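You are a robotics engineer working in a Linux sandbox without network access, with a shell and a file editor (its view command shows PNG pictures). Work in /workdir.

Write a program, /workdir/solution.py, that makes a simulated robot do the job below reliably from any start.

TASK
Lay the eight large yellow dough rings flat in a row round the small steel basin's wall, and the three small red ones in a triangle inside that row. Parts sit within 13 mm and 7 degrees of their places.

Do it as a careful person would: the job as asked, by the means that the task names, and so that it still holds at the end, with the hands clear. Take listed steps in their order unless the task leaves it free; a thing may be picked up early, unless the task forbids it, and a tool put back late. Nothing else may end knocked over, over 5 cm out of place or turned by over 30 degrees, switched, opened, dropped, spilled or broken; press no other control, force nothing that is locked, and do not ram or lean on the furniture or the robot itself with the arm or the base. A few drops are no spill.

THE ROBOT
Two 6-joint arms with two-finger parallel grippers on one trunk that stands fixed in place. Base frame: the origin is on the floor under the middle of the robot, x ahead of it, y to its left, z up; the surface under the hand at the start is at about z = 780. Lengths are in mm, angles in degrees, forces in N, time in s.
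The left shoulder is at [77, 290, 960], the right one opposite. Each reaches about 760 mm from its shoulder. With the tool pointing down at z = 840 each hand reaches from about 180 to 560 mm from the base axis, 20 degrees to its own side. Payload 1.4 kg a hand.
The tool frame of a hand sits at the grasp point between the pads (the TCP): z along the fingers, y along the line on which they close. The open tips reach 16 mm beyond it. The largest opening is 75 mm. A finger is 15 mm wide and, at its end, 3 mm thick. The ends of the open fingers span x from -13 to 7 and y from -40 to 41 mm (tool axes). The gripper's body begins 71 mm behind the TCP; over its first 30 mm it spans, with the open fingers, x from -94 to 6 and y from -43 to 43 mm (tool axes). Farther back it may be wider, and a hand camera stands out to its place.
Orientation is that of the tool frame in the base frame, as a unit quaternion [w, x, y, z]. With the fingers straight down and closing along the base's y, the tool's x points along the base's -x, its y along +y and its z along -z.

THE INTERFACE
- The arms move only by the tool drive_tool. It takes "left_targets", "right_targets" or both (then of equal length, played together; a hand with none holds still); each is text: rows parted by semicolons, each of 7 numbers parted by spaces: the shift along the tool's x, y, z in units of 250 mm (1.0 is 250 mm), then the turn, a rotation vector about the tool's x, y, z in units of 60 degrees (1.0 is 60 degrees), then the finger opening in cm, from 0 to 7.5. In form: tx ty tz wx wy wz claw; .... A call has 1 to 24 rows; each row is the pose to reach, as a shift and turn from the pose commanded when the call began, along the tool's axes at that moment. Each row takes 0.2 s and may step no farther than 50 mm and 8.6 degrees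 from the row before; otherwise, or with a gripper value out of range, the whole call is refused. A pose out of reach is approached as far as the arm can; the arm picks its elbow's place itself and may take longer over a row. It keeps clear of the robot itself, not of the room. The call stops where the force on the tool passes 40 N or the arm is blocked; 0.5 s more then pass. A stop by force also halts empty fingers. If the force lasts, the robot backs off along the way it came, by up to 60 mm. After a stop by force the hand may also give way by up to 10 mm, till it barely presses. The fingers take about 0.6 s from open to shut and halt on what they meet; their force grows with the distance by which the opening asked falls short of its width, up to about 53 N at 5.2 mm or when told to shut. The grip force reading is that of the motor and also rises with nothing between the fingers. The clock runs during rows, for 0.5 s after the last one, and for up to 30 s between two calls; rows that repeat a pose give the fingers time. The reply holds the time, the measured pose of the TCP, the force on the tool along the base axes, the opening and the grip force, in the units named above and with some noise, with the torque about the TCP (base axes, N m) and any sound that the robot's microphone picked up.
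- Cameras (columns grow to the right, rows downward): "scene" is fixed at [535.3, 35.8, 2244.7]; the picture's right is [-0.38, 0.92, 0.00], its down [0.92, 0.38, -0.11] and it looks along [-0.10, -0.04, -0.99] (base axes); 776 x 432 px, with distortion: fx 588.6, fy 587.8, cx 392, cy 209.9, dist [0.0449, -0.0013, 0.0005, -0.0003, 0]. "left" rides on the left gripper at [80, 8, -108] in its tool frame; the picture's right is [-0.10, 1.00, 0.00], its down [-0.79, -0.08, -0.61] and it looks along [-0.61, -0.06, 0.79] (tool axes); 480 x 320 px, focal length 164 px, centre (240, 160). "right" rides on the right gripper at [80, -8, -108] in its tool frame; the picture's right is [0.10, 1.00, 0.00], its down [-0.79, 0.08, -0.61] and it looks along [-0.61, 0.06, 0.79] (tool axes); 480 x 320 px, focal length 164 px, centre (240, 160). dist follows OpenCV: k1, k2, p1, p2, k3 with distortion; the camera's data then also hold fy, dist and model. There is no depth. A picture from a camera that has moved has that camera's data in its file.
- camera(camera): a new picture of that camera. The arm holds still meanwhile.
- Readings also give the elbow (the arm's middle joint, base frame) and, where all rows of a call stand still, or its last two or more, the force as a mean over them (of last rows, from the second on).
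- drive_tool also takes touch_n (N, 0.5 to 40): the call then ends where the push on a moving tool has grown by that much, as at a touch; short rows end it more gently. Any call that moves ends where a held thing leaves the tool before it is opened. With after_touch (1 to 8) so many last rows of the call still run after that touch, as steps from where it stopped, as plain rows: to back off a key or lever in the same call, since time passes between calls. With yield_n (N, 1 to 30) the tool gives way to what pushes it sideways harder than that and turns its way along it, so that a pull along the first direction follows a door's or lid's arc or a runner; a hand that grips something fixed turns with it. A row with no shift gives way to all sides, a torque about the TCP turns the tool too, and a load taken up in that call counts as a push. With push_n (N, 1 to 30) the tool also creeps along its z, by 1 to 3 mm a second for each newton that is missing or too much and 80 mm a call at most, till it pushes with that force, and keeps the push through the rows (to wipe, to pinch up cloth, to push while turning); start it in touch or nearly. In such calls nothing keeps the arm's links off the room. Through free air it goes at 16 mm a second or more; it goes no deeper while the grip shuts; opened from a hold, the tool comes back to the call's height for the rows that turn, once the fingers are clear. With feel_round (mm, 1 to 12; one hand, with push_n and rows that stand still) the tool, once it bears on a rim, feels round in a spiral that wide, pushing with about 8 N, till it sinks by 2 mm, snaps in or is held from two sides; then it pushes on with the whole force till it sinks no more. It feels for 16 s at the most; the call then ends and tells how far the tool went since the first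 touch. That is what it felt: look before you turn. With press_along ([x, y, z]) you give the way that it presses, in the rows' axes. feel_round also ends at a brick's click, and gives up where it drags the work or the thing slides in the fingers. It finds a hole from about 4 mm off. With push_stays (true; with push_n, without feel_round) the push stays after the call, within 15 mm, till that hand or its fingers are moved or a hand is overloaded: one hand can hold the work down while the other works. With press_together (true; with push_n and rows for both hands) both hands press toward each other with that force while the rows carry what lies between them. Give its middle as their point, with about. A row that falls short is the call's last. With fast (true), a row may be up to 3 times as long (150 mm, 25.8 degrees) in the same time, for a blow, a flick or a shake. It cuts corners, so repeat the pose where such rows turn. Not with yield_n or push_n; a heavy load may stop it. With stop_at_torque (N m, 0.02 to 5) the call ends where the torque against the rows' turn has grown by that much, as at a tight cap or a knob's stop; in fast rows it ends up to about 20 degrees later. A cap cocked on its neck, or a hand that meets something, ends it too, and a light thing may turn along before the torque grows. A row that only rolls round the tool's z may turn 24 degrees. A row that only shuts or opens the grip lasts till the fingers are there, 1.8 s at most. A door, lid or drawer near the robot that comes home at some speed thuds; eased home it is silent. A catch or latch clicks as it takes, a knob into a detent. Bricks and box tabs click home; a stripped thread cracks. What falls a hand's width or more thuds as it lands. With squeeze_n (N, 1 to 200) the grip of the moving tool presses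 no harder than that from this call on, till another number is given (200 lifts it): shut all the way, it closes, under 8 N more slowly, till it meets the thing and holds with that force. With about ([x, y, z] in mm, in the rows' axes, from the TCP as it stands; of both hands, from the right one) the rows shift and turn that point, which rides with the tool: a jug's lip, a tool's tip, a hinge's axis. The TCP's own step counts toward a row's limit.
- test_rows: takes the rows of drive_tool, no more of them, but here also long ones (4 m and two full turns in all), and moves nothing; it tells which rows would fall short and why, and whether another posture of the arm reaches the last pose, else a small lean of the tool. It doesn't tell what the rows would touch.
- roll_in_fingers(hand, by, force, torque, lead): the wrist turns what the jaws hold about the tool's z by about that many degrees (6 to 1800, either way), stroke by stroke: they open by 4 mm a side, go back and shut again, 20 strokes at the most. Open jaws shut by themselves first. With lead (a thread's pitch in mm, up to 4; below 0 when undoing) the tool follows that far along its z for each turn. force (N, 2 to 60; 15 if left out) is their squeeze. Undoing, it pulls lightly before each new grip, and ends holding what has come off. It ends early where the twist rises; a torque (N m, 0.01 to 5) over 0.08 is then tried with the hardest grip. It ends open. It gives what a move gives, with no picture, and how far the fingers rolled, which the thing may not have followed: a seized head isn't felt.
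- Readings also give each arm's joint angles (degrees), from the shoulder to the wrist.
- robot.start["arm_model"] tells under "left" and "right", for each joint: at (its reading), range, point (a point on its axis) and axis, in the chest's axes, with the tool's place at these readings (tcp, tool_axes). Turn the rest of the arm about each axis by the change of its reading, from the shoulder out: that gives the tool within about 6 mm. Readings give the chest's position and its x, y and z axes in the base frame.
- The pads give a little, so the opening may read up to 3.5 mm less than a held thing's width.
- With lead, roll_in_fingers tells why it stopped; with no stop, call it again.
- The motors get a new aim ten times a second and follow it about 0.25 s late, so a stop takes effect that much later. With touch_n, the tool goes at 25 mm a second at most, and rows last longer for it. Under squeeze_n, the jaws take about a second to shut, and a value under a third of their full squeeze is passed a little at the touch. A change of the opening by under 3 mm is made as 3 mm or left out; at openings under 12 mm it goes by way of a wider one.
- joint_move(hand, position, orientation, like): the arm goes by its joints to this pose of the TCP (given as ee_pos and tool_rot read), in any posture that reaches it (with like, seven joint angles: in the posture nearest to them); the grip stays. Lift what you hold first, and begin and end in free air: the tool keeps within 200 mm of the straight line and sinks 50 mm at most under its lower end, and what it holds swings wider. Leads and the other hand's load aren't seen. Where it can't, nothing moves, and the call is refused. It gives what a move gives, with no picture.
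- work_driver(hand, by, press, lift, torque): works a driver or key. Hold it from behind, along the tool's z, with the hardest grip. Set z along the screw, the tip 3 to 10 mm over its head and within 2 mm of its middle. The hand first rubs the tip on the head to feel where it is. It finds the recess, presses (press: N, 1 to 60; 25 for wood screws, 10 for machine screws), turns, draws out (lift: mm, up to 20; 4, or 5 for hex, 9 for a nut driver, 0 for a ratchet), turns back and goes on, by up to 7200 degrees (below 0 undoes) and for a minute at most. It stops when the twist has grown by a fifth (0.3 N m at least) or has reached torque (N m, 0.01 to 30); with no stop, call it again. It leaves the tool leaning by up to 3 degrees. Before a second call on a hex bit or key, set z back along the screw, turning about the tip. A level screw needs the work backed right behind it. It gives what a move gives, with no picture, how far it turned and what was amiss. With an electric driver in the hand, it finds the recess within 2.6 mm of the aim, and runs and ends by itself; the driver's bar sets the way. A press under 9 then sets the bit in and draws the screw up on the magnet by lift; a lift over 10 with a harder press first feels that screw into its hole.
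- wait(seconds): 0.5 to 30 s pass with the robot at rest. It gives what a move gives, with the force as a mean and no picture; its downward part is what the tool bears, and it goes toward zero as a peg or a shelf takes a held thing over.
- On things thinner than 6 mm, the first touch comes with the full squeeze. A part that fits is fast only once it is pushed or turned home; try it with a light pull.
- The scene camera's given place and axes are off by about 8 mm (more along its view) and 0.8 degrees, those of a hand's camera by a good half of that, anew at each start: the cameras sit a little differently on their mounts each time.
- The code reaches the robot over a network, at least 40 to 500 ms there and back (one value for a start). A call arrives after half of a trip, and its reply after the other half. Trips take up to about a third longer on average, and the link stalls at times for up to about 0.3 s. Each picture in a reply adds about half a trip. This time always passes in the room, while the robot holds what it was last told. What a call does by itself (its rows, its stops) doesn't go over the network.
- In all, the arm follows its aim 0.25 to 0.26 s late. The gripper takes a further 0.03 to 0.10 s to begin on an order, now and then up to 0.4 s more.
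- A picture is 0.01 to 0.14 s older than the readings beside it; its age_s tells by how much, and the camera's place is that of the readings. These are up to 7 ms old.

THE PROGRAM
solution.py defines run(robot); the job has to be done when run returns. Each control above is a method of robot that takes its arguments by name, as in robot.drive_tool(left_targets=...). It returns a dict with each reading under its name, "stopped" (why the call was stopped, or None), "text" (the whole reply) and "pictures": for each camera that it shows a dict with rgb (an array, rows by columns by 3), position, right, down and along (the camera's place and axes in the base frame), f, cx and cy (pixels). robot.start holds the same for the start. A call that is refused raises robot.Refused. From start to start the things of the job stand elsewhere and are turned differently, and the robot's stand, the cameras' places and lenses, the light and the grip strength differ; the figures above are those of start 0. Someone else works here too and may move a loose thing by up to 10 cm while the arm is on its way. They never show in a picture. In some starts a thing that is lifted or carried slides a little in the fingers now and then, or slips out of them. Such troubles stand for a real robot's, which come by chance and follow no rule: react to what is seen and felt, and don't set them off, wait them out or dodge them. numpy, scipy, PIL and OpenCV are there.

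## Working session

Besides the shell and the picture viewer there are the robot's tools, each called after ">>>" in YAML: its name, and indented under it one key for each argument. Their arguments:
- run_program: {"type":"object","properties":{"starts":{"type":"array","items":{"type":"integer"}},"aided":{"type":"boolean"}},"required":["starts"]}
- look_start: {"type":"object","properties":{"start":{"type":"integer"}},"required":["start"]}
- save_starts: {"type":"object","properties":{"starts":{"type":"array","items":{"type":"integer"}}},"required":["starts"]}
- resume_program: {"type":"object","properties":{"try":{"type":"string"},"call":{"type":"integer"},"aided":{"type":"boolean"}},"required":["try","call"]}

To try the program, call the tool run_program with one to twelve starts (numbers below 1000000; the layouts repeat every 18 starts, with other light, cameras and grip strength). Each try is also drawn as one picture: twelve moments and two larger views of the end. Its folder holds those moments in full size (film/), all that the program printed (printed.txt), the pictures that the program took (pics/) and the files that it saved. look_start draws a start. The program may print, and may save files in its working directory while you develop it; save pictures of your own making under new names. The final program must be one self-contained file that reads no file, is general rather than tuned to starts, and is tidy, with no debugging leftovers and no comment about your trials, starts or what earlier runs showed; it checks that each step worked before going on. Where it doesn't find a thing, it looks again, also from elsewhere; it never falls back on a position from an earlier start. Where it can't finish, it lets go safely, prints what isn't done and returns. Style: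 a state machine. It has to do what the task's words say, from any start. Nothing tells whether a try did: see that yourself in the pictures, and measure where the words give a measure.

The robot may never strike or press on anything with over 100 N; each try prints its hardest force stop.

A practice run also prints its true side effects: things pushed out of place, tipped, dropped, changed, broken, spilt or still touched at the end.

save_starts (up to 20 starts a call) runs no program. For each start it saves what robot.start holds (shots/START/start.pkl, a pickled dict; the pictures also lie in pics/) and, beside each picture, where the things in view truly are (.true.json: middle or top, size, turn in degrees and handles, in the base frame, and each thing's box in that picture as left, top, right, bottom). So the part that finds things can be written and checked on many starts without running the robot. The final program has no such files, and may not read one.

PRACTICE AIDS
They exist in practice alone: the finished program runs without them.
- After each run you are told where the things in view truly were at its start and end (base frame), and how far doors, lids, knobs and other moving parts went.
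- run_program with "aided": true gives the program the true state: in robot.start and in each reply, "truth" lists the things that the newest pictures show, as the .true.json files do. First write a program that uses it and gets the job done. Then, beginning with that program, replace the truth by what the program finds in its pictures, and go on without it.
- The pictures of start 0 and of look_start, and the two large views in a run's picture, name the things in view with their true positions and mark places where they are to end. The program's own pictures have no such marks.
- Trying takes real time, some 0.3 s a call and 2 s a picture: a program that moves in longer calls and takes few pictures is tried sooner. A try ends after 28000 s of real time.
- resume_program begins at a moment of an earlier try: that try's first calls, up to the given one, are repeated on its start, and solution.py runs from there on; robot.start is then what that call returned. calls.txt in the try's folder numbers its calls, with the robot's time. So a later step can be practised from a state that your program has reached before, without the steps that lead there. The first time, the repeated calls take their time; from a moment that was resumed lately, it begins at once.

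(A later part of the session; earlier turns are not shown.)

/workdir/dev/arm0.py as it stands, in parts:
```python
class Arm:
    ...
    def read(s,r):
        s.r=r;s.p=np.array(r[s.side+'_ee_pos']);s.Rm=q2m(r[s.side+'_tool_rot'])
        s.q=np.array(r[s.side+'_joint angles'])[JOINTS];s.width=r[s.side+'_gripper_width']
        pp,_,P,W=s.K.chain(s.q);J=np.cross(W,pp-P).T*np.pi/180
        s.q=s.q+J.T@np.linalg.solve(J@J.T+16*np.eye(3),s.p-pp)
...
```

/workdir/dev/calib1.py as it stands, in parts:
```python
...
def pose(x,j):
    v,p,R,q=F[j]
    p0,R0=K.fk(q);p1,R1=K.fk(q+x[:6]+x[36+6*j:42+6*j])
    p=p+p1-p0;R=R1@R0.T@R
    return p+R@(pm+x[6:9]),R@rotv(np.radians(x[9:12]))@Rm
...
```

```bash
cd /workdir; cat runs/005*/out.txt | tr -s ' '
```

```text
[420. 250. 890.] err [-0.7 -0.9 1.4] want [-0.07 0.18 0.39 0.2 0.38 -0.1 ] miss [ 0.11 0.13 -0.48 0.7 -0.1 0. ]
[420. 250. 860.] err [-1.2 1.7 -1. ] want [-0.11 1.66 4.7 -6.7 0.1 -0. ] miss [-0.18 0.2 0.01 0.24 0.09 -0.2 ]
[420. 250. 860.] err [-1.5 -0.8 -1.1] want [ 0.18 -0.2 -0.01 -0.23 -0.1 0.2 ] miss [ 0.11 0. 0.3 -0.08 -0.1 0. ]
[420. 250. 860.] err [-0.2 1.5 -1. ] want [-0.11 -0. -0.3 0.08 0.1 -0. ] miss [-0.12 -0.02 0.28 -0.27 0.21 -0. ]
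[422. 250. 860.] err [ 0.7 -1.3 1.8] want [ 0.08 0.44 -0.97 0.54 -0.21 -0.04] miss [ 0.13 -0.22 -0.13 0.05 -0.09 0.14]
[422. 250. 860.] err [-0.3 0.2 0.8] want [-0.13 0.22 0.13 -0.05 0.09 -0.14] miss [ 0.01 -0.12 0.01 0.09 0.02 -0.16]
[422. 252. 860.] err [-0.4 0. -0.9] want [-0.29 0.07 0.08 -0.12 -0.02 -0.11] miss [ 0.11 0.04 0.17 -0.13 0.21 0.02]
[422. 252. 860.] err [ 0.1 -0.6 0.2] want [-0.11 -0.03 -0.17 0.13 -0.21 -0.02] miss [ 0.08 0.04 -0.11 0.09 -0.08 -0.09]
[420. 250. 850.] err [-1.3 0.1 -0.7] want [ 0.23 0.33 1.91 -2.26 0.08 0.4 ] miss [-0. -0.04 0.28 -0.04 -0.09 -0.2 ]
[420. 250. 850.] err [ 0.7 -0.1 -0.8] want [ 0. 0.04 -0.27 0.04 0.09 0.2 ] miss [ 0.01 0.13 -0.02 -0.22 0.1 0.3 ]
[420. 250. 850.] err [ 0.3 -0.7 0.2] want [-0.01 -0.13 0.02 0.22 -0.1 -0.3 ] miss [ 0.1 -0.03 -0.02 -0.05 0.01 0.1 ]
[417. 250. 850.] err [-1.5 0.3 -2.3] want [-0.04 -0.59 1.04 -0.35 -0.01 -0.04] miss [ 0.01 0.2 0.28 -0.13 0.02 -0.06]
[417. 250. 850.] err [-2. 0.2 -1.5] want [-0.01 -0.21 -0.29 0.13 -0.02 0.06] miss [ 0.04 0.17 0.2 0.1 0.01 -0.16]
[417. 248. 850.] err [0.5 1.3 1.6] want [ 0.24 -0.11 -0.29 -0.06 -0.01 0.44] miss [-0.17 -0.28 0.04 0.01 0.02 -0.14]
[417. 248. 850.] err [1. 0.8 1.3] want [ 0.17 0.29 -0.04 -0.01 -0.02 0.14] miss [-0.17 -0.1 -0.18 0.1 -0.08 -0.04]
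[417. 248. 852.] err [ 0. 1.1 -1.9] want [ 0.17 -0.06 -0.05 0.29 0.08 0.04] miss [-0.15 0.3 -0.01 -0.08 0.11 0.26]
[417. 248. 852.] err [1.3 0. 0.3] want [ 0.15 -0.3 0.01 0.08 -0.11 -0.26] miss [-0.04 0.11 -0.29 0.03 0. 0.06]
[420. 250. 865.] err [1.5 0.2 1.4] want [-0.3 -0.47 -2.25 2.86 -0. -0.4 ] miss [-0.03 -0.19 -0.09 -0.16 0.02 -0.1 ]
[420. 250. 850.] err [ 0.8 0. -1.6] want [ 0.03 1.27 1.93 -2.77 -0.02 0.1 ] miss [-0.04 0.36 -0.19 -0.11 -0.08 -0. ]
creep [-0.2 0.1 -0.3]
[560. 80. 910.] err [0.5 0.4 2.7] want [-0.24 0.4 -0.08 0.1 -0.52 -0.38] miss [-0.12 -0.1 -0.41 0.31 -0.19 -0.22]
[560. 80. 880.] err [ 0.6 -2.1 4.5] want [ 0.12 -0.54 8.42 -7.68 0.19 0.22] miss [ 0.19 -0.05 -0.81 0.47 0.11 -0.02]
[560. 80. 880.] err [ 0.1 -0.2 -0.4] want [-0.19 0.04 0.83 -0.48 -0.11 0.02] miss [-0.02 -0.1 0.26 -0.26 -0.1 -0.02]
[560. 80. 880.] err [ 1.5 -0.5 1.1] want [ 0.02 0.11 -0.28 0.26 0.1 0.02] miss [-0. 0.21 -0.54 0.06 0.11 0.08]
[562. 80. 880.] err [-0.1 -0.4 1. ] want [-0.11 0.43 -0.65 0.48 -0.14 -0.19] miss [ 0.04 -0.43 0.66 -0.57 -0.04 -0.01]
[562. 80. 880.] err [ 0. -0.4 0.9] want [-0.04 0.43 -0.66 0.57 0.04 0.01] miss [ 0.03 -0.42 0.67 -0.57 -0.04 -0.11]
[562. 82. 880.] err [ 1.2 -2.7 -0.7] want [-0.23 0.07 -0.01 0.26 -0.01 -0.08] miss [ 0.18 0.68 -1.11 0.38 -0.01 -0.03]
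[562. 82. 880.] err [-0.5 -1.5 -1.8] want [-0.18 -0.69 1.13 -0.39 0.01 0.03] miss [ 0.17 0.43 -0.44 0.3 -0. -0.13]
[560. 80. 870.] err [-2.3 0.3 -5.8] want [ 0.14 -0.6 3.04 -2.71 0.08 0.43] miss [ 0.13 0.16 0.91 -0.47 0.12 -0.02]
[560. 80. 870.] err [1.9 0.5 3. ] want [-0.13 -0.17 -0.88 0.46 -0.12 0.02] miss [-0.16 0.15 -0.91 0.47 -0.08 0.08]
[560. 80. 870.] err [-2.8 -0.6 -2.1] want [ 0.16 -0.14 0.9 -0.46 0.08 -0.08] miss [ 0.17 -0.2 0.77 -0.16 -0.08 -0.12]
[557. 80. 870.] err [ 0.7 1. -1.6] want [-0.01 -0.69 0.88 -0.6 0.13 0.28] miss [-0.13 0.52 -0.65 0.41 -0.02 -0.08]
[557. 80. 870.] err [1.1 0.1 0.4] want [ 0.13 -0.52 0.64 -0.41 0.02 0.08] miss [-0.03 -0.14 0.24 -0.43 0.08 0.02]
[557. 78. 870.] err [ 1. 0.9 -4.2] want [ 0.23 0.47 -0.84 0.71 -0.03 0.18] miss [-0.14 0.55 -0.14 -0.2 -0. 0.03]
[557. 78. 870.] err [-0.4 1.8 -0.1] want [ 0.14 -0.55 0.14 0.2 0. -0.03] miss [-0.13 -0.12 0.22 0.09 0.03 0.02]
[557. 78. 872.] err [ 1.1 0.5 -0.9] want [ 0.13 0.09 -0.61 0.33 -0.03 -0.02] miss [-0.12 0.25 -0.27 -0.03 -0.07 0.13]
[557. 78. 872.] err [-0.9 1.6 0.2] want [ 0.12 -0.25 0.26 0.03 0.07 -0.13] miss [-0.09 -0.01 -0.09 0.47 0.02 0.03]
[560. 80. 885.] err [1.1 0.1 0.4] want [-0.27 0.5 -3.77 2.89 -0.12 -0.38] miss [-0.1 0.43 -0.91 0.52 -0.1 -0.02]
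[560. 80. 870.] err [-0.4 -2.3 3.6] want [ 0.1 -0.32 4.11 -3.83 0.1 0.02] miss [ 0.27 -0.08 -0.61 0.54 0.11 -0.12]
creep [ 0.2 -0.1 -0.2]
left hand would fall short: row 4, 5, 6, 7, 8, 9, 10, 11, 12 (row 4: the arm can't take that pose from this posture; short by 9.0 mm and 0.0 degrees; no clear posture reaches the last pose from here)
10 (array([ 28.63, 57.93, 45.4 , 61.72, 91.26, -85.27]), np.float64(0.007145546207830506))
20 (array([ 28.54, 62.67, 36.34, 66.04, 91.24, -85.36]), np.float64(0.001361971119719061))
30 (array([ 28.45, 71.6 , 18.69, 74.75, 91.22, -85.45]), np.float64(0.047130777979213154))
40 (array([ 28.36, 75.22, 11.89, 77.9 , 91.19, -85.54]), np.float64(14.789726476412081))
50 (array([ 28.28, 75.5 , 11.89, 77.5 , 91.17, -85.64]), np.float64(23.962186141647255))
60 (array([ 28.2 , 75.78, 11.89, 77.12, 91.15, -85.74]), np.float64(33.131050118972524))
70 (array([ 28.12, 76.05, 11.89, 76.74, 91.13, -85.84]), np.float64(42.30933869917783))
80 (array([ 28.05, 76.3 , 11.89, 76.37, 91.11, -85.93]), np.float64(51.49994458372662))
90 (array([ 27.98, 76.55, 11.89, 76.02, 91.09, -86.02]), np.float64(60.705611476608894))
100 (array([ 27.91, 76.79, 11.89, 75.67, 91.07, -86.11]), np.float64(69.92955377829314))
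110 (array([ 27.84, 77.02, 11.89, 75.34, 91.05, -86.2 ]), np.float64(79.17487897896675))
120 (array([ 27.78, 77.23, 11.89, 75.02, 91.04, -86.28]), np.float64(88.44411825301462))
[394. 40. 899.] err [-1.48 -1.16 2.43] want [ 9.5 19.12 -25.86 6.29 1.99 9.8 ] miss [ 0.05 -1. 1.27 -0.5 0.09 0.01]
[394. 40. 899.] err [ 9.32 -8.36 -3.17] want [ 3.67 -3.11 6.63 -3.27 0.55 -41.35] miss [-1.48 0.15 0.45 -0.59 0.05 -0.16]
[394. 40. 899.] err [ 17.72 -10.06 -3.27] want [ 3.37 -8.43 15.01 -6.57 0.28 -42.98] miss [ -3.22 6.75 -11.56 3.82 0.74 32.18]
[394. 40. 899.] err [ 17.42 -10.56 -2.77] want [ 3.22 -6.75 11.56 -3.82 -0.74 -32.18] miss [ -3.41 6.5 -11.28 3.42 0.54 34.18]
[394. 40. 899.] err [ 19.82 -10.26 -3.37] want [ 3.11 -10.93 19.28 -6.99 -0.59 -59.48] miss [ -3.22 9.77 -16.99 4.66 0.59 58.28]
[394. 40. 899.] err [ -3.98 -9.96 -23.57] want [ -2.08 7.06 -14.39 9.84 -1.51 51.5 ] miss [ -6.38 -8.49 21.81 -13. -4.1 55. ]
[394. 40. 899.] err [-1.48 8.34 -3.47] want [ 2.66 4.36 -13.88 9.22 3.45 -13.67] miss [ -2.24 -10.5 21.29 -12.14 -3.95 55.37]
[394. 40. 899.] err [ 2.62 16.04 -7.37] want [ 0.36 2.22 -5.82 4.98 3.62 -12.23] miss [ 0.46 -2.58 7.81 -6.17 -3.74 30.82]
```

```bash
cd /workdir/dev; cat > /tmp/b.py <<'E'
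import sys; sys.path.insert(0,'/workdir/dev')
from vis0 import *
st,L=pickle.load(open(f'/workdir/runs/005_start12/log.pkl','rb'))
base=set(L[0][3].keys())
for n,t,k,r in L:
    ex={a:r[a] for a in r if a not in base and 'mean' not in a and 'allow' not in a}
    if ex and n!='camera': print(n,r.get('clock'),str(ex)[:300])
P=[r['pictures']['left']['rgb'] for n,t,k,r in L if n=='camera']
ims=[cv2.resize(p[40:200,140:340],None,fx=2,fy=2,interpolation=cv2.INTER_CUBIC) for p in P]
im=np.vstack([np.hstack(ims[:4]),np.hstack(ims[4:])])
cv2.imwrite('/tmp/m0.png',(255*(im/255.)**0.7).astype(np.uint8)[...,::-1])
E
python3 /tmp/b.py
```

```text
drive_tool 88.2 {'the right forearm leant on something, up to 5 N': ''}
drive_tool 89.9 {'right hand out of reach, approached as far as the arm can': 'row 4 (row 4: the arm would meet the other arm; short by 1.0 mm and 4.0 degrees)', 'the right forearm leant on something, up to 5 N': ''}
drive_tool 93.0 {'right hand out of reach, approached as far as the arm can': 'row 11 (row 11: the arm would meet the other arm; short by 2.0 mm and 3.0 degrees)', 'the right forearm leant on something, up to 5 N': ''}
drive_tool 96.6 {'right hand out of reach, approached as far as the arm can': 'row 13 (row 13: the arm would meet the other arm; short by 3.0 mm and 8.0 degrees)', 'the right forearm leant on something, up to 5 N': ''}
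drive_tool 108.1 {'right hand out of reach, approached as far as the arm can': 'row 3 (row 3: joint 6 at its end (1 is at the shoulder); short by 2.0 mm and 3.0 degrees)'}
```

View /tmp/m0.png

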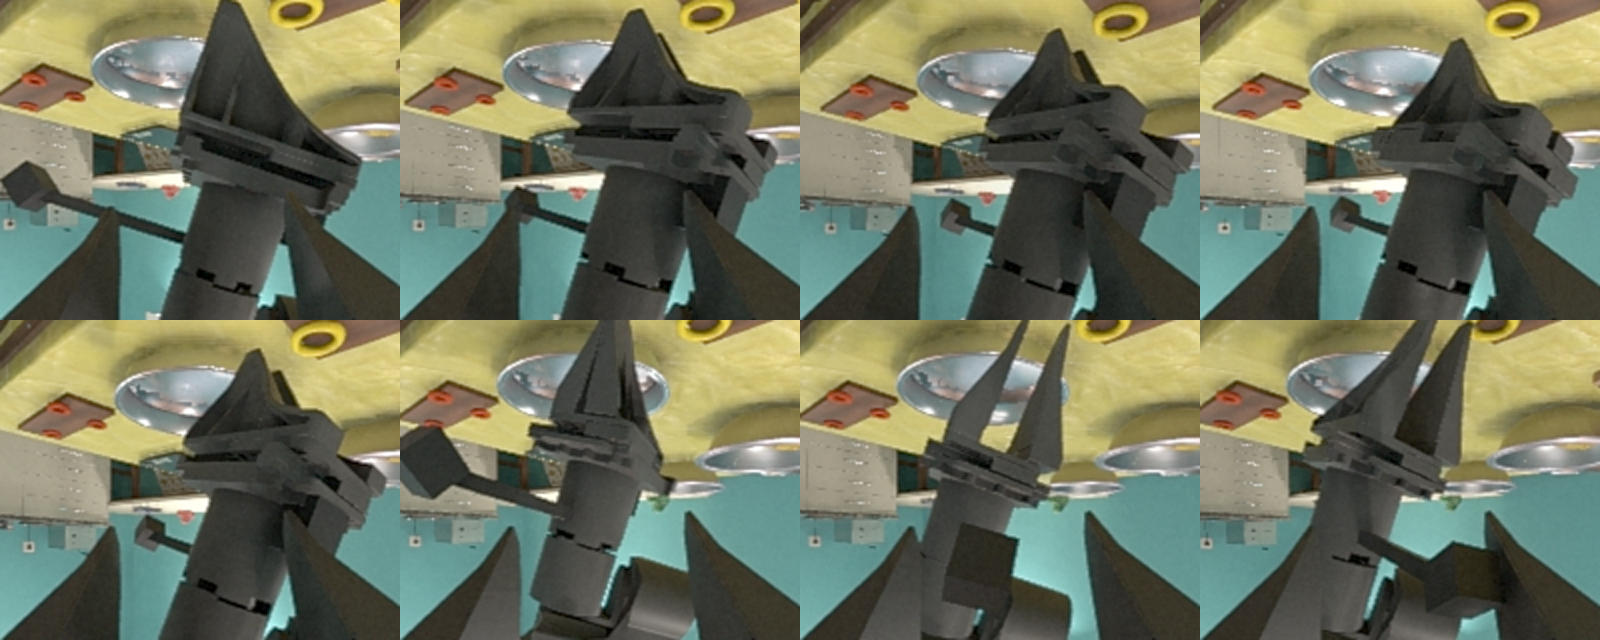

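```bash
cd /workdir/dev; cat > /tmp/b.py <<'E'
import sys; sys.path.insert(0,'/workdir/dev')
from vis0 import *
rows=[]
for h in ('left','right'):
  for s in (2,5,12):
    st=pickle.load(open(f'/workdir/shots/{s}/start.pkl','rb'))
    rows.append(cv2.resize(st['pictures'][h]['rgb'][125:205,170:310],None,fx=5,fy=5,interpolation=cv2.INTER_CUBIC))
im=np.hstack([np.vstack(rows[:3]),np.vstack(rows[3:])])
cv2.imwrite('/tmp/m0.png',im[...,::-1])
E
python3 /tmp/b.py
```

```text
(no output)
```

View /tmp/m0.png

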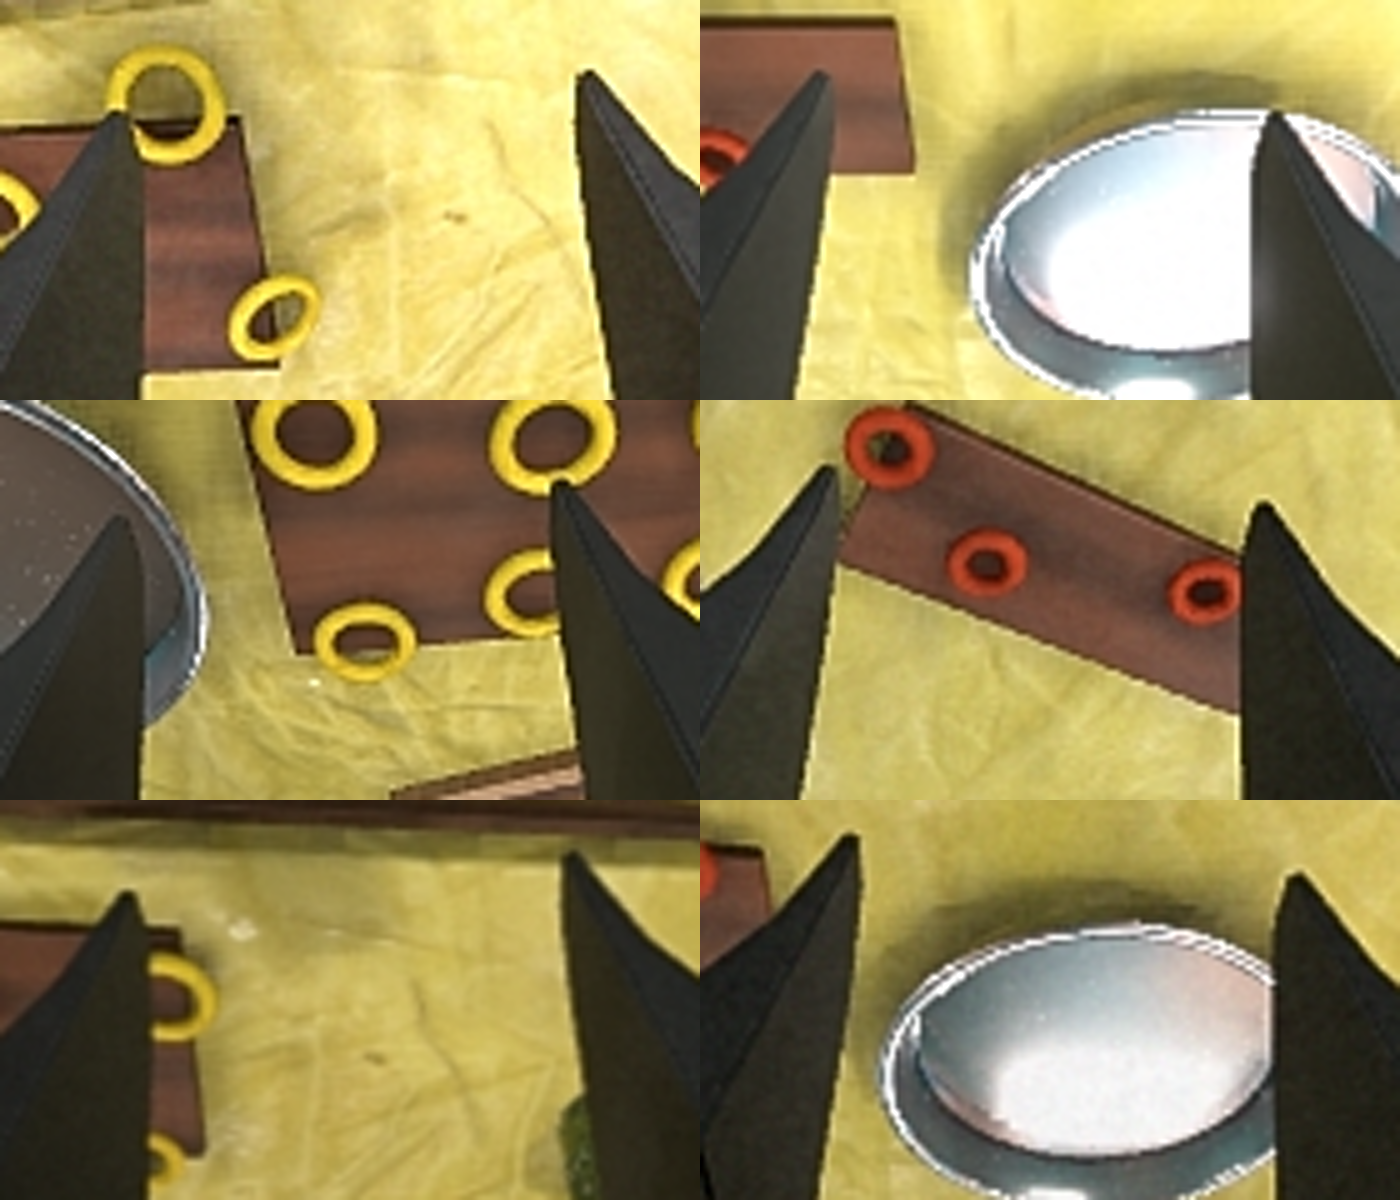

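```bash
cd /workdir/dev; cat > p0_head.py <<'E'
"""Lay eight yellow dough rings round the basin's wall and three red ones inside them.

The job is a state machine that looks afresh before every transfer:

    CALIBRATE -> SURVEY -> DECIDE -> PICK -> PLACE -> SURVEY -> ... -> INSPECT -> FINISH

The scene camera tells what lies where; the hand cameras guide each grasp and each
setting down.  A ring is pinched lightly by its wall.  Where the hand that reaches a ring
does not reach its place, it lays the ring down in the basin for the other hand.

Lengths are in mm and angles in degrees, in the base frame unless said otherwise.
"""
from dataclasses import dataclass, field

import cv2
import numpy as np
from scipy import ndimage
from scipy.spatial.transform import Rotation

# The things of the job.
TABLE_Z = 780.0
BOARD_Z = 792.0
FLOOR_Z = 783.0                               # the basin's floor
FLOOR_RADIUS = 103.0
RIM_Z, RIM_RADIUS, RIM_TUBE = 815.0, 119.0, 2.5
TUBE = 5.0                                    # radius of the strand of dough
RADIUS = {"yellow": 22.0, "red": 14.0}        # of the circle that the strand follows
COUNT = {"yellow": 8, "red": 3}
PATTERN = {"yellow": 75.0, "red": 25.5}       # from the basin's middle to the rings' middles

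UP = np.array([0.0, 0.0, 1.0])
DOWNWARD = np.diag([-1.0, 1.0, -1.0])         # the tool's axes with the fingers straight down


# ---------------------------------------------------------------------------- geometry

def norm(v):
    return np.linalg.norm(v, axis=-1)


def unit(v):
    return v / np.maximum(norm(v), 1e-9)[..., None]


def turn(vector):
    """The rotation matrices of rotation vectors (radians)."""
    return Rotation.from_rotvec(np.array(vector, float)).as_matrix()


def turn_vector(matrix):
    return Rotation.from_matrix(matrix).as_rotvec()


def about(axis, degrees):
    """Rotations by the given angles about axis 0, 1 or 2."""
    return turn(np.multiply.outer(np.radians(degrees), np.eye(3)[axis]))


def heading(degrees):
    """Level unit vectors."""
    a = np.radians(degrees)
    return np.stack([np.cos(a), np.sin(a), np.zeros_like(a)], -1)


def bearing(v):
    return np.degrees(np.arctan2(v[..., 1], v[..., 0]))


def angle_between(a, b):
    return np.degrees(np.arccos(np.clip(np.sum(a * b, -1), -1, 1)))


def apart(a, b):
    """The level distance between points."""
    return norm((a - b)[..., :2])


def at_height(point, z):
    return np.array([point[0], point[1], z])


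def spokes(normal, count):
    """Unit vectors spread evenly round a normal."""
    first = unit(np.cross(normal, [0.6, 0.8, 0.0]))
    a = np.arange(count) * 2 * np.pi / count
    return np.outer(np.cos(a), first) + np.outer(np.sin(a), np.cross(normal, first))


@dataclass(eq=False)
class Ring:
    kind: str
    centre: np.ndarray
    normal: np.ndarray = field(default_factory=UP.copy)
    quality: float = 0.0                      # the share of its visible outline that was found
    sightings: list = field(default_factory=list)     # (view, centre in that view)

    @property
    def radius(self):
        return RADIUS[self.kind]

    @property
    def tilt(self):
        return float(angle_between(self.normal, UP))

    def distance(self, points):
        """From points to the ring's surface."""
        d = points - self.centre
        along = d @ self.normal
        across = np.sqrt(np.maximum(np.sum(d * d, -1) - along ** 2, 0))
        return np.hypot(across - self.radius, along) - TUBE

E
cat > p1_vision.py <<'E'

# ---------------------------------------------------------------------------- pictures

class View:
    """A picture with its camera's pose and the colour maps that the fits work on."""

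    def __init__(self, picture):
        self.position = np.array(picture["position"], float)
        axes = np.array([picture["right"], picture["down"], picture["along"]], float).T
        self.axes = Rotation.from_matrix(axes).as_matrix()
        self.focal = np.array([picture["f"], picture.get("fy", picture["f"])])
        self.middle = np.array([picture["cx"], picture["cy"]]) - 0.5
        self.lens = np.array(picture.get("dist", np.zeros(5)), float)
        self.rgb = cv2.GaussianBlur(picture["rgb"].astype(np.float32), (0, 0), 0.7)
        r, g, b = self.rgb.transpose(2, 0, 1)
        self.yellowness = (g - b) / (g + 25)
        self.redness = (r - g) / (r + g + 25)
        cloth = (self.yellowness > 0.27) & (abs(self.redness) < 0.09) & (g > 60)
        self.cloth = float(np.median(self.yellowness[cloth])) if cloth.sum() > 2000 else 0.41
        not_red = np.clip((0.26 - self.redness) / 0.08, 0, 1)
        self.maps = {                         # each runs from 0 off the thing to 1 on it
            "yellow": np.clip((self.yellowness - self.cloth - 0.03) / 0.16, 0, 1) * not_red,
            "red": np.clip((self.redness - 0.26) / 0.2, 0, 1),
            "steel": np.clip((self.cloth - 0.06 - self.yellowness) / (self.cloth - 0.12), 0, 1),
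        }

    def project(self, points):
        local = (points - self.position) @ self.axes
        u = local[..., :2] / np.maximum(local[..., 2:], 1.0)
        if self.lens.any():
            k1, k2, p1, p2, k3 = self.lens
            x, y = u[..., 0], u[..., 1]
            r2 = x * x + y * y
            k = 1 + r2 * (k1 + r2 * (k2 + r2 * k3))
            u = np.stack([x * k + 2 * p1 * x * y + p2 * (r2 + 2 * x * x),
                          y * k + 2 * p2 * x * y + p1 * (r2 + 2 * y * y)], -1)
        return u * self.focal + self.middle

    def pixels_per_mm(self, point):
        return self.focal[0] / max((point - self.position) @ self.axes[:, 2], 20.0)

    def sample(self, image, pixels):
        """Values of an image at pixels; NaN outside the picture and where it is hidden."""
        return ndimage.map_coordinates(image, [pixels[..., 1], pixels[..., 0]], order=1, cval=np.nan)

    def hide(self, points, margin=2):
        """Leave the convex hull of these points out of all fits."""
        mask = np.zeros(self.rgb.shape[:2], np.uint8)
        pixels = np.clip(self.project(points), -5000, 5000)
        cv2.fillConvexPoly(mask, cv2.convexHull(np.int32(np.round(pixels))), 1)
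        mask = cv2.dilate(mask, np.ones((2 * margin + 1,) * 2, np.uint8)) > 0
        for image in self.maps.values():
            image[mask] = np.nan


class Grid:
    """A level grid of cells on which pictures are seen from straight above."""
    CELL = 2.0

    def __init__(self, low, high):
        self.low = np.array(low[:2], float)
        x, y = (np.arange(a, b, self.CELL) for a, b in zip(low[:2], high[:2]))
        self.xy = np.stack(np.meshgrid(x, y, indexing="ij"), -1)

    def resample(self, view, image, z):
        points = np.dstack([self.xy, np.full(self.xy.shape[:2], z)])
        return view.sample(image, view.project(points))

    def band_mean(self, values, inner, outer):
        """Round each cell: the mean of the seen values in an annulus, and the share seen."""
        n = int(outer / self.CELL) + 1
        r = self.CELL * np.hypot(*np.mgrid[-n:n + 1, -n:n + 1])
        kernel = ((r >= inner) & (r <= outer)).astype(np.float32)
        total, seen = (cv2.filter2D(a.astype(np.float32), -1, kernel / kernel.sum(),
                                    borderType=cv2.BORDER_CONSTANT)
                       for a in (np.nan_to_num(values), np.isfinite(values)))
        return total / np.maximum(seen, 0.05), seen

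    def peaks(self, score, least, spacing):
        """The places of the local maxima, best first."""
        size = 2 * int(spacing / self.CELL) + 1
        top = (score >= ndimage.maximum_filter(score, size)) & (score > least)
        return self.xy[top][np.argsort(-score[top])]

    def look_up(self, values, points):
        cell = np.round((points[..., :2] - self.low) / self.CELL).astype(int)
        cell = np.clip(cell, 0, np.array(values.shape) - 1)
        return values[cell[..., 0], cell[..., 1]]


WORKSPACE = ((140.0, -700.0), (800.0, 640.0))


def outline(eye, centre, normal, radius, tube, count):
    """Points on a torus's outer, then inner outline, with their outward and lengthwise directions."""
    out = spokes(normal, count)
    strand, along = centre + radius * out, np.cross(normal, out)
    side = unit(np.cross(strand - eye, along)) * np.sign((eye - centre) @ normal)
    return (np.vstack([strand + tube * side, strand - tube * side]),
            np.vstack([side, -side]), np.vstack([along, along]), strand)


def trace_edges(view, kind, centre, normal, reach):
    """Search up to reach pixels across a modelled outline for the edge in the picture.

    Returns the outline's points, the edge's offsets from them (pixels, outward), how a
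    shift of each point changes its offset, which edges were found and which were in view.
    """
    shape = (RIM_RADIUS, RIM_TUBE, 120) if kind == "steel" else (RADIUS[kind], TUBE, 40)
    points, outward, along, strand = outline(view.position, centre, normal, *shape)
    rays = unit(points - view.position)
    if kind == "steel":
        visible = np.arange(len(points)) < len(strand)
    else:
        visible = norm(np.cross(rays[:, None], strand - view.position)).min(1) > TUBE - 0.4
    visible &= (points - view.position) @ view.axes[:, 2] > 25
    pixels = view.project(points)
    slopes = np.stack([(view.project(points + 0.1 * e) - pixels) / 0.1 for e in np.eye(3)], -1)
    tangent = unit(np.einsum("nij,nj->ni", slopes, along))
    across = np.column_stack([tangent[:, 1], -tangent[:, 0]])
    across *= np.sign(np.einsum("ni,nij,nj->n", across, slopes, outward))[:, None]

    steps = np.arange(-reach - 1.5, reach + 1.6, 0.5)
    profile = view.sample(view.maps[kind], pixels[:, None] + steps[:, None] * across[:, None])
    visible &= np.isfinite(profile[:, abs(steps) < 1.6]).all(1)
    fall = np.nan_to_num(profile[:, :-4] - profile[:, 4:])
    steps = steps[2:-2]
    best = np.argmax((fall * (1 - 0.3 * (steps / reach) ** 2))[:, 1:-1], 1) + 1
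    a, b, c = (fall[np.arange(len(fall)), best + i] for i in (-1, 0, 1))
    found = visible & (b > 0.25)
    offsets = steps[best] + np.clip(0.25 * (a - c) / np.minimum(a - 2 * b + c, -1e-3), -0.75, 0.75)
    return points, offsets, np.einsum("ni,nij->nj", across, slopes), found, visible


def fit_outline(kind, sightings, normal, spread, tilt_spread, capture=4.0):
    """Fit one normal, and a centre for each (view, centre) sighting, to the edges seen.

    spread (mm; along x, y, z) and tilt_spread tell how well the guess is known, capture
    how far off its outline may be.  Returns the centres, the normal, and for each
    sighting the share of the visible outline that fits and the share that is visible.
    """
    views = [view for view, _ in sightings]
    guess = np.array([centre for _, centre in sightings], float)
    centres, first_normal, count = guess.copy(), normal, len(views)
    swell = np.zeros(count)                   # blur makes an outline seem wider, in pixels
    stiffness = np.r_[np.tile(np.r_[1 / np.asarray(spread, float), 2.0], count),
                      np.full(3, 1 / np.radians(tilt_spread))] ** 2
    for part in (1.0, 0.8, 0.6, 0.4, 0.3, 0.3, 0.3):
        error = np.r_[np.column_stack([guess - centres, -swell]).ravel(), np.cross(normal, first_normal)]
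        matrix, pull = np.diag(stiffness), stiffness * error
        quality, seen = [], []
        for i, view in enumerate(views):
            scale = view.pixels_per_mm(centres[i])
            reach = max(1.5, np.ceil(2 * part * capture * scale) / 2)
            points, offsets, slopes, found, visible = trace_edges(view, kind, centres[i], normal, reach)
            misfit = offsets - swell[i]
            rows = np.zeros((len(points), len(pull)))
            rows[:, 4 * i:4 * i + 3], rows[:, 4 * i + 3] = slopes, 1.0
            rows[:, -3:] = np.cross(points - centres[i], slopes)
            weights = found / (1 + (misfit / (0.35 * reach)) ** 2)
            matrix += rows.T @ (rows * weights[:, None])
            pull += rows.T @ (misfit * weights)
            fits = found * np.exp(-(misfit / (0.6 + 0.4 * scale)) ** 2)
            quality.append(fits.sum() / max(visible.sum(), 1))
            seen.append(visible.mean() * (2 if kind == "steel" else 1))
        step = np.linalg.solve(matrix, pull)
        centres += step[:-3].reshape(count, 4)[:, :3]
        swell += step[3:-3:4]
        normal = turn(step[-3:]) @ normal
    return centres, normal, quality, seen


def leanings(normal):
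    """A normal and others that lean from it by up to 45 degrees."""
    leant = [np.cos(a) * normal + np.sin(a) * spokes(normal, n)
             for a, n in ((np.radians(15), 6), (np.radians(30), 10), (np.radians(45), 14))]
    return np.vstack([normal, *leant])


def likely_poses(view, kind, centre, normal, search):
    """Coarse search round a guess: the best few (centre, normal) with unlike normals."""
    steps = np.linspace(-search, search, 2 * int(search / 2.5) + 1)
    axes = spokes(normal, 4)[:2]
    shifts = np.stack(np.meshgrid(steps, steps), -1).reshape(-1, 2) @ axes
    moved = (view.project(centre + shifts) - view.project(centre))[:, None]
    poses = []
    for leant in leanings(normal):
        flanks, _, _, strand = outline(view.position, centre, leant, RADIUS[kind], TUBE + 4, 20)
        values = view.sample(view.maps[kind], view.project(np.vstack([strand, flanks])) + moved)
        on, outside, inside = np.split(values, 3, axis=1)
        contrast = on - 0.4 * outside - 0.6 * inside
        score = np.nansum(contrast, 1) / np.maximum(np.isfinite(contrast).sum(1), 11)
        poses.append((score.max(), centre + shifts[np.argmax(score)], leant))
    poses.sort(key=lambda pose: -pose[0])
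    chosen = []
    for score, place, leant in poses:
        if score > max(0.2, 0.7 * poses[0][0]) and all(angle_between(leant, n) > 25 for _, n in chosen):
            chosen.append((place, leant))
    return chosen[:3]


def locate_ring(view, guess, search, spread, tilt_spread=40.0):
    """The ring near a guess, fitted to this view and to the guess's earlier sightings, or None."""
    best, best_score = None, 0.0
    for centre, normal in likely_poses(view, guess.kind, guess.centre, guess.normal, search):
        sightings = [(view, centre)] + guess.sightings
        centres, normal, quality, seen = fit_outline(guess.kind, sightings, normal, spread, tilt_spread)
        score = np.mean(quality) - 0.002 * angle_between(normal, guess.normal)
        if quality[0] > 0.5 and seen[0] > 0.35 and score > best_score:
            fitted = [(v, c) for (v, _), c in zip(sightings, centres)]
            best, best_score = Ring(guess.kind, centres[0], normal, quality[0], fitted), score
    return best


def find_rings(view, grid, height, spread):
    """All rings on a part of the table; height(point) tells where their middles should be."""
    rings = []
    for kind, radius in RADIUS.items():
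        values = grid.resample(view, view.maps[kind], TABLE_Z + 12)
        on, seen = grid.band_mean(values, radius - 4, radius + 4)
        hole, _ = grid.band_mean(values, 0, radius - 8)
        seeds = list(grid.peaks((on - hole) * (seen > 0.4), 0.25, 12))
        labels, count = ndimage.label(values > 0.5)
        for label in range(1, count + 1):
            cells = grid.xy[labels == label]
            if 0.3 < len(cells) * grid.CELL ** 2 / (4 * np.pi * radius * TUBE) < 1.8:
                seeds.append(cells.mean(0))
        found = []
        for seed in seeds:
            guess = Ring(kind, at_height(seed, height(seed)))
            if all(apart(guess.centre, ring.centre) > 10 for ring in found):
                ring = locate_ring(view, guess, 7.5, spread)
                if ring:
                    found.append(ring)
        for ring in sorted(found, key=lambda ring: -ring.quality):
            if all(other.kind != kind or apart(ring.centre, other.centre) > 8 for other in rings):
                rings.append(ring)
    return rings


def locate_basin(view, guess, capture, spread):
    """The middle of the basin's rim near a guess, or None."""
    centres, _, quality, seen = fit_outline("steel", [(view, guess)], UP, spread, 0.7, capture)
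    return centres[0] if quality[0] > 0.45 and seen[0] > 0.3 else None


def find_basin(view, grid, spread):
    values = grid.resample(view, view.maps["steel"], RIM_Z)
    edge = RIM_RADIUS + RIM_TUBE
    wall, seen = grid.band_mean(values, edge - 9, edge - 2)
    around, _ = grid.band_mean(values, edge + 2, edge + 9)
    for seed in grid.peaks((wall - around) * (seen > 0.4), 0.35, 40)[:3]:
        centre = locate_basin(view, at_height(seed, RIM_Z), 8.0, spread)
        if centre is not None:
            return centre
    return None

E
cat > t_scene.py <<'E'
import sys,pickle,json,time
exec(open('/workdir/dev/p0_head.py').read()+open('/workdir/dev/p1_vision.py').read())
np.set_printoptions(precision=1,suppress=True,linewidth=160)
G=Grid(*WORKSPACE)
for s in (map(int,sys.argv[1:]) if sys.argv[1:] else range(18)):
    st=pickle.load(open(f'/workdir/shots/{s}/start.pkl','rb'));T=json.load(open(f'/workdir/shots/{s}/pics/000_scene.true.json'))['things']
    t0=time.time();v=View(st['pictures']['scene']);b=find_basin(v,G,(30,30,1.5));rings=find_rings(v,G,lambda p:796.,(30,30,1.5));dt=time.time()-t0
    TR=[t for t in T if 'dough ring' in t['name']];tb=[t for t in T if 'small steel' in t['name']]
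    A=np.array([r.centre for r in rings]);B=np.array([t['centre'] for t in TR])
    d=norm(A[:,None,:2]-B[None,:,:2]);j=d.argmin(1);ok=d.min(1)<40
    X=np.c_[A[ok,:2],np.ones(ok.sum())];M=np.linalg.lstsq(X,B[j[ok],:2],rcond=None)[0];res=X@M-B[j[ok],:2]
    print(s,'%.1fs'%dt,'n',len(rings),'of',len(TR),'false',[(r.kind,r.centre,round(r.quality,2)) for r,o in zip(rings,ok) if not o],'res max %.1f'%norm(res).max(),'basin',None if b is None or not tb else np.r_[b[:2],1]@M-tb[0]['centre'][:2],'qmin %.2f'%min(r.quality for r in rings),' '.join('%s%d/%d'%(r.kind[0],r.tilt,TR[k]['tilt']) for r,k,o in zip(rings,j,ok) if o))
E
export OMP_NUM_THREADS=1; python3 t_scene.py
```

```text
0 0.9s n 9 of 11 false [] res max 0.8 basin [0.6 1.7] qmin 0.62 y8/0 y16/0 y14/0 y3/0 y28/24 y8/0 r15/0 r27/0 r30/0
1 1.1s n 11 of 11 false [] res max 0.6 basin [ 0.5 -0.1] qmin 0.74 y6/0 y5/0 y5/0 y4/0 y7/0 y8/0 y22/17 y8/0 r34/32 r12/0 r15/0
2 0.8s n 11 of 11 false [] res max 2.1 basin [0.5 0.7] qmin 0.58 y14/0 y18/0 y19/0 y33/30 y35/27 y20/0 y26/0 y30/19 r18/0 r44/0 r39/37
3 1.2s n 8 of 11 false [] res max 1.9 basin [-0.2  0. ] qmin 0.62 y5/0 y1/0 y10/0 y23/20 y10/0 r18/0 r16/0 r18/0
4 0.9s n 11 of 11 false [] res max 1.1 basin [ 0.2 -1.4] qmin 0.60 y3/0 y4/0 y22/20 y5/0 y2/0 y26/23 y32/29 y21/22 r16/0 r31/47 r36/46
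5 1.1s n 11 of 11 false [] res max 1.1 basin [0.3 1. ] qmin 0.71 y6/0 y7/0 y8/0 y8/0 y10/0 y12/0 y12/0 y1/0 r14/0 r13/0 r13/0
6 0.9s n 9 of 11 false [] res max 1.6 basin [0.  0.1] qmin 0.62 y6/0 y8/0 y17/21 y15/0 y16/0 y15/26 r22/25 r14/0 r19/0
7 0.9s n 9 of 11 false [] res max 1.4 basin [-0.1  1.4] qmin 0.68 y14/0 y16/0 y9/0 y20/0 y17/0 y27/20 y27/20 r17/0 r29/24
8 0.8s n 11 of 11 false [] res max 1.2 basin [0.8 0.3] qmin 0.56 y7/0 y10/0 y9/0 y9/0 y16/0 y17/0 y24/28 y10/0 r40/39 r14/0 r22/0
9 1.0s n 11 of 11 false [] res max 0.6 basin [-0.8 -0.6] qmin 0.68 y10/0 y10/0 y8/0 y10/0 y3/0 y7/0 y9/0 y8/0 r12/0 r15/0 r13/0
10 1.0s n 11 of 11 false [] res max 1.6 basin [0.9 2.3] qmin 0.73 y8/0 y9/0 y10/0 y9/0 y15/0 y15/0 y23/18 y30/24 r15/0 r8/0 r11/0
11 1.0s n 11 of 11 false [] res max 0.8 basin [-0.2  0.7] qmin 0.71 y6/0 y9/0 y7/0 y6/0 y16/0 y20/19 y5/0 y6/0 r13/0 r29/27 r41/0
12 0.8s n 11 of 11 false [] res max 1.2 basin [-0.   0.9] qmin 0.60 y10/0 y9/0 y9/0 y16/0 y10/0 y14/0 y7/0 y8/0 r10/0 r14/0 r14/0
13 0.9s n 7 of 11 false [] res max 0.8 basin [0.2 0.3] qmin 0.53 y14/0 y13/0 y12/0 y14/0 r27/0 r48/37 r36/32
14 1.1s n 11 of 11 false [] res max 1.5 basin [0.8 0.2] qmin 0.60 y15/0 y10/0 y14/0 y13/0 y11/0 y27/24 y19/0 y23/18 r40/36 r16/0 r45/40
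15 1.1s n 11 of 11 false [] res max 1.6 basin [1.7 1.6] qmin 0.60 y11/0 y5/0 y6/0 y11/0 y12/0 y9/0 y22/18 y2/0 r10/0 r16/0 r35/35
16 0.8s n 9 of 11 false [] res max 1.7 basin [0.6 0.1] qmin 0.52 y6/0 y4/0 y0/0 y10/0 y19/20 y15/26 y5/0 r18/0 r32/28
17 0.9s n 7 of 11 false [] res max 0.8 basin [ 0.6 -0.2] qmin 0.66 y13/0 y14/0 y13/0 y29/21 y16/0 y31/25 r47/37
```

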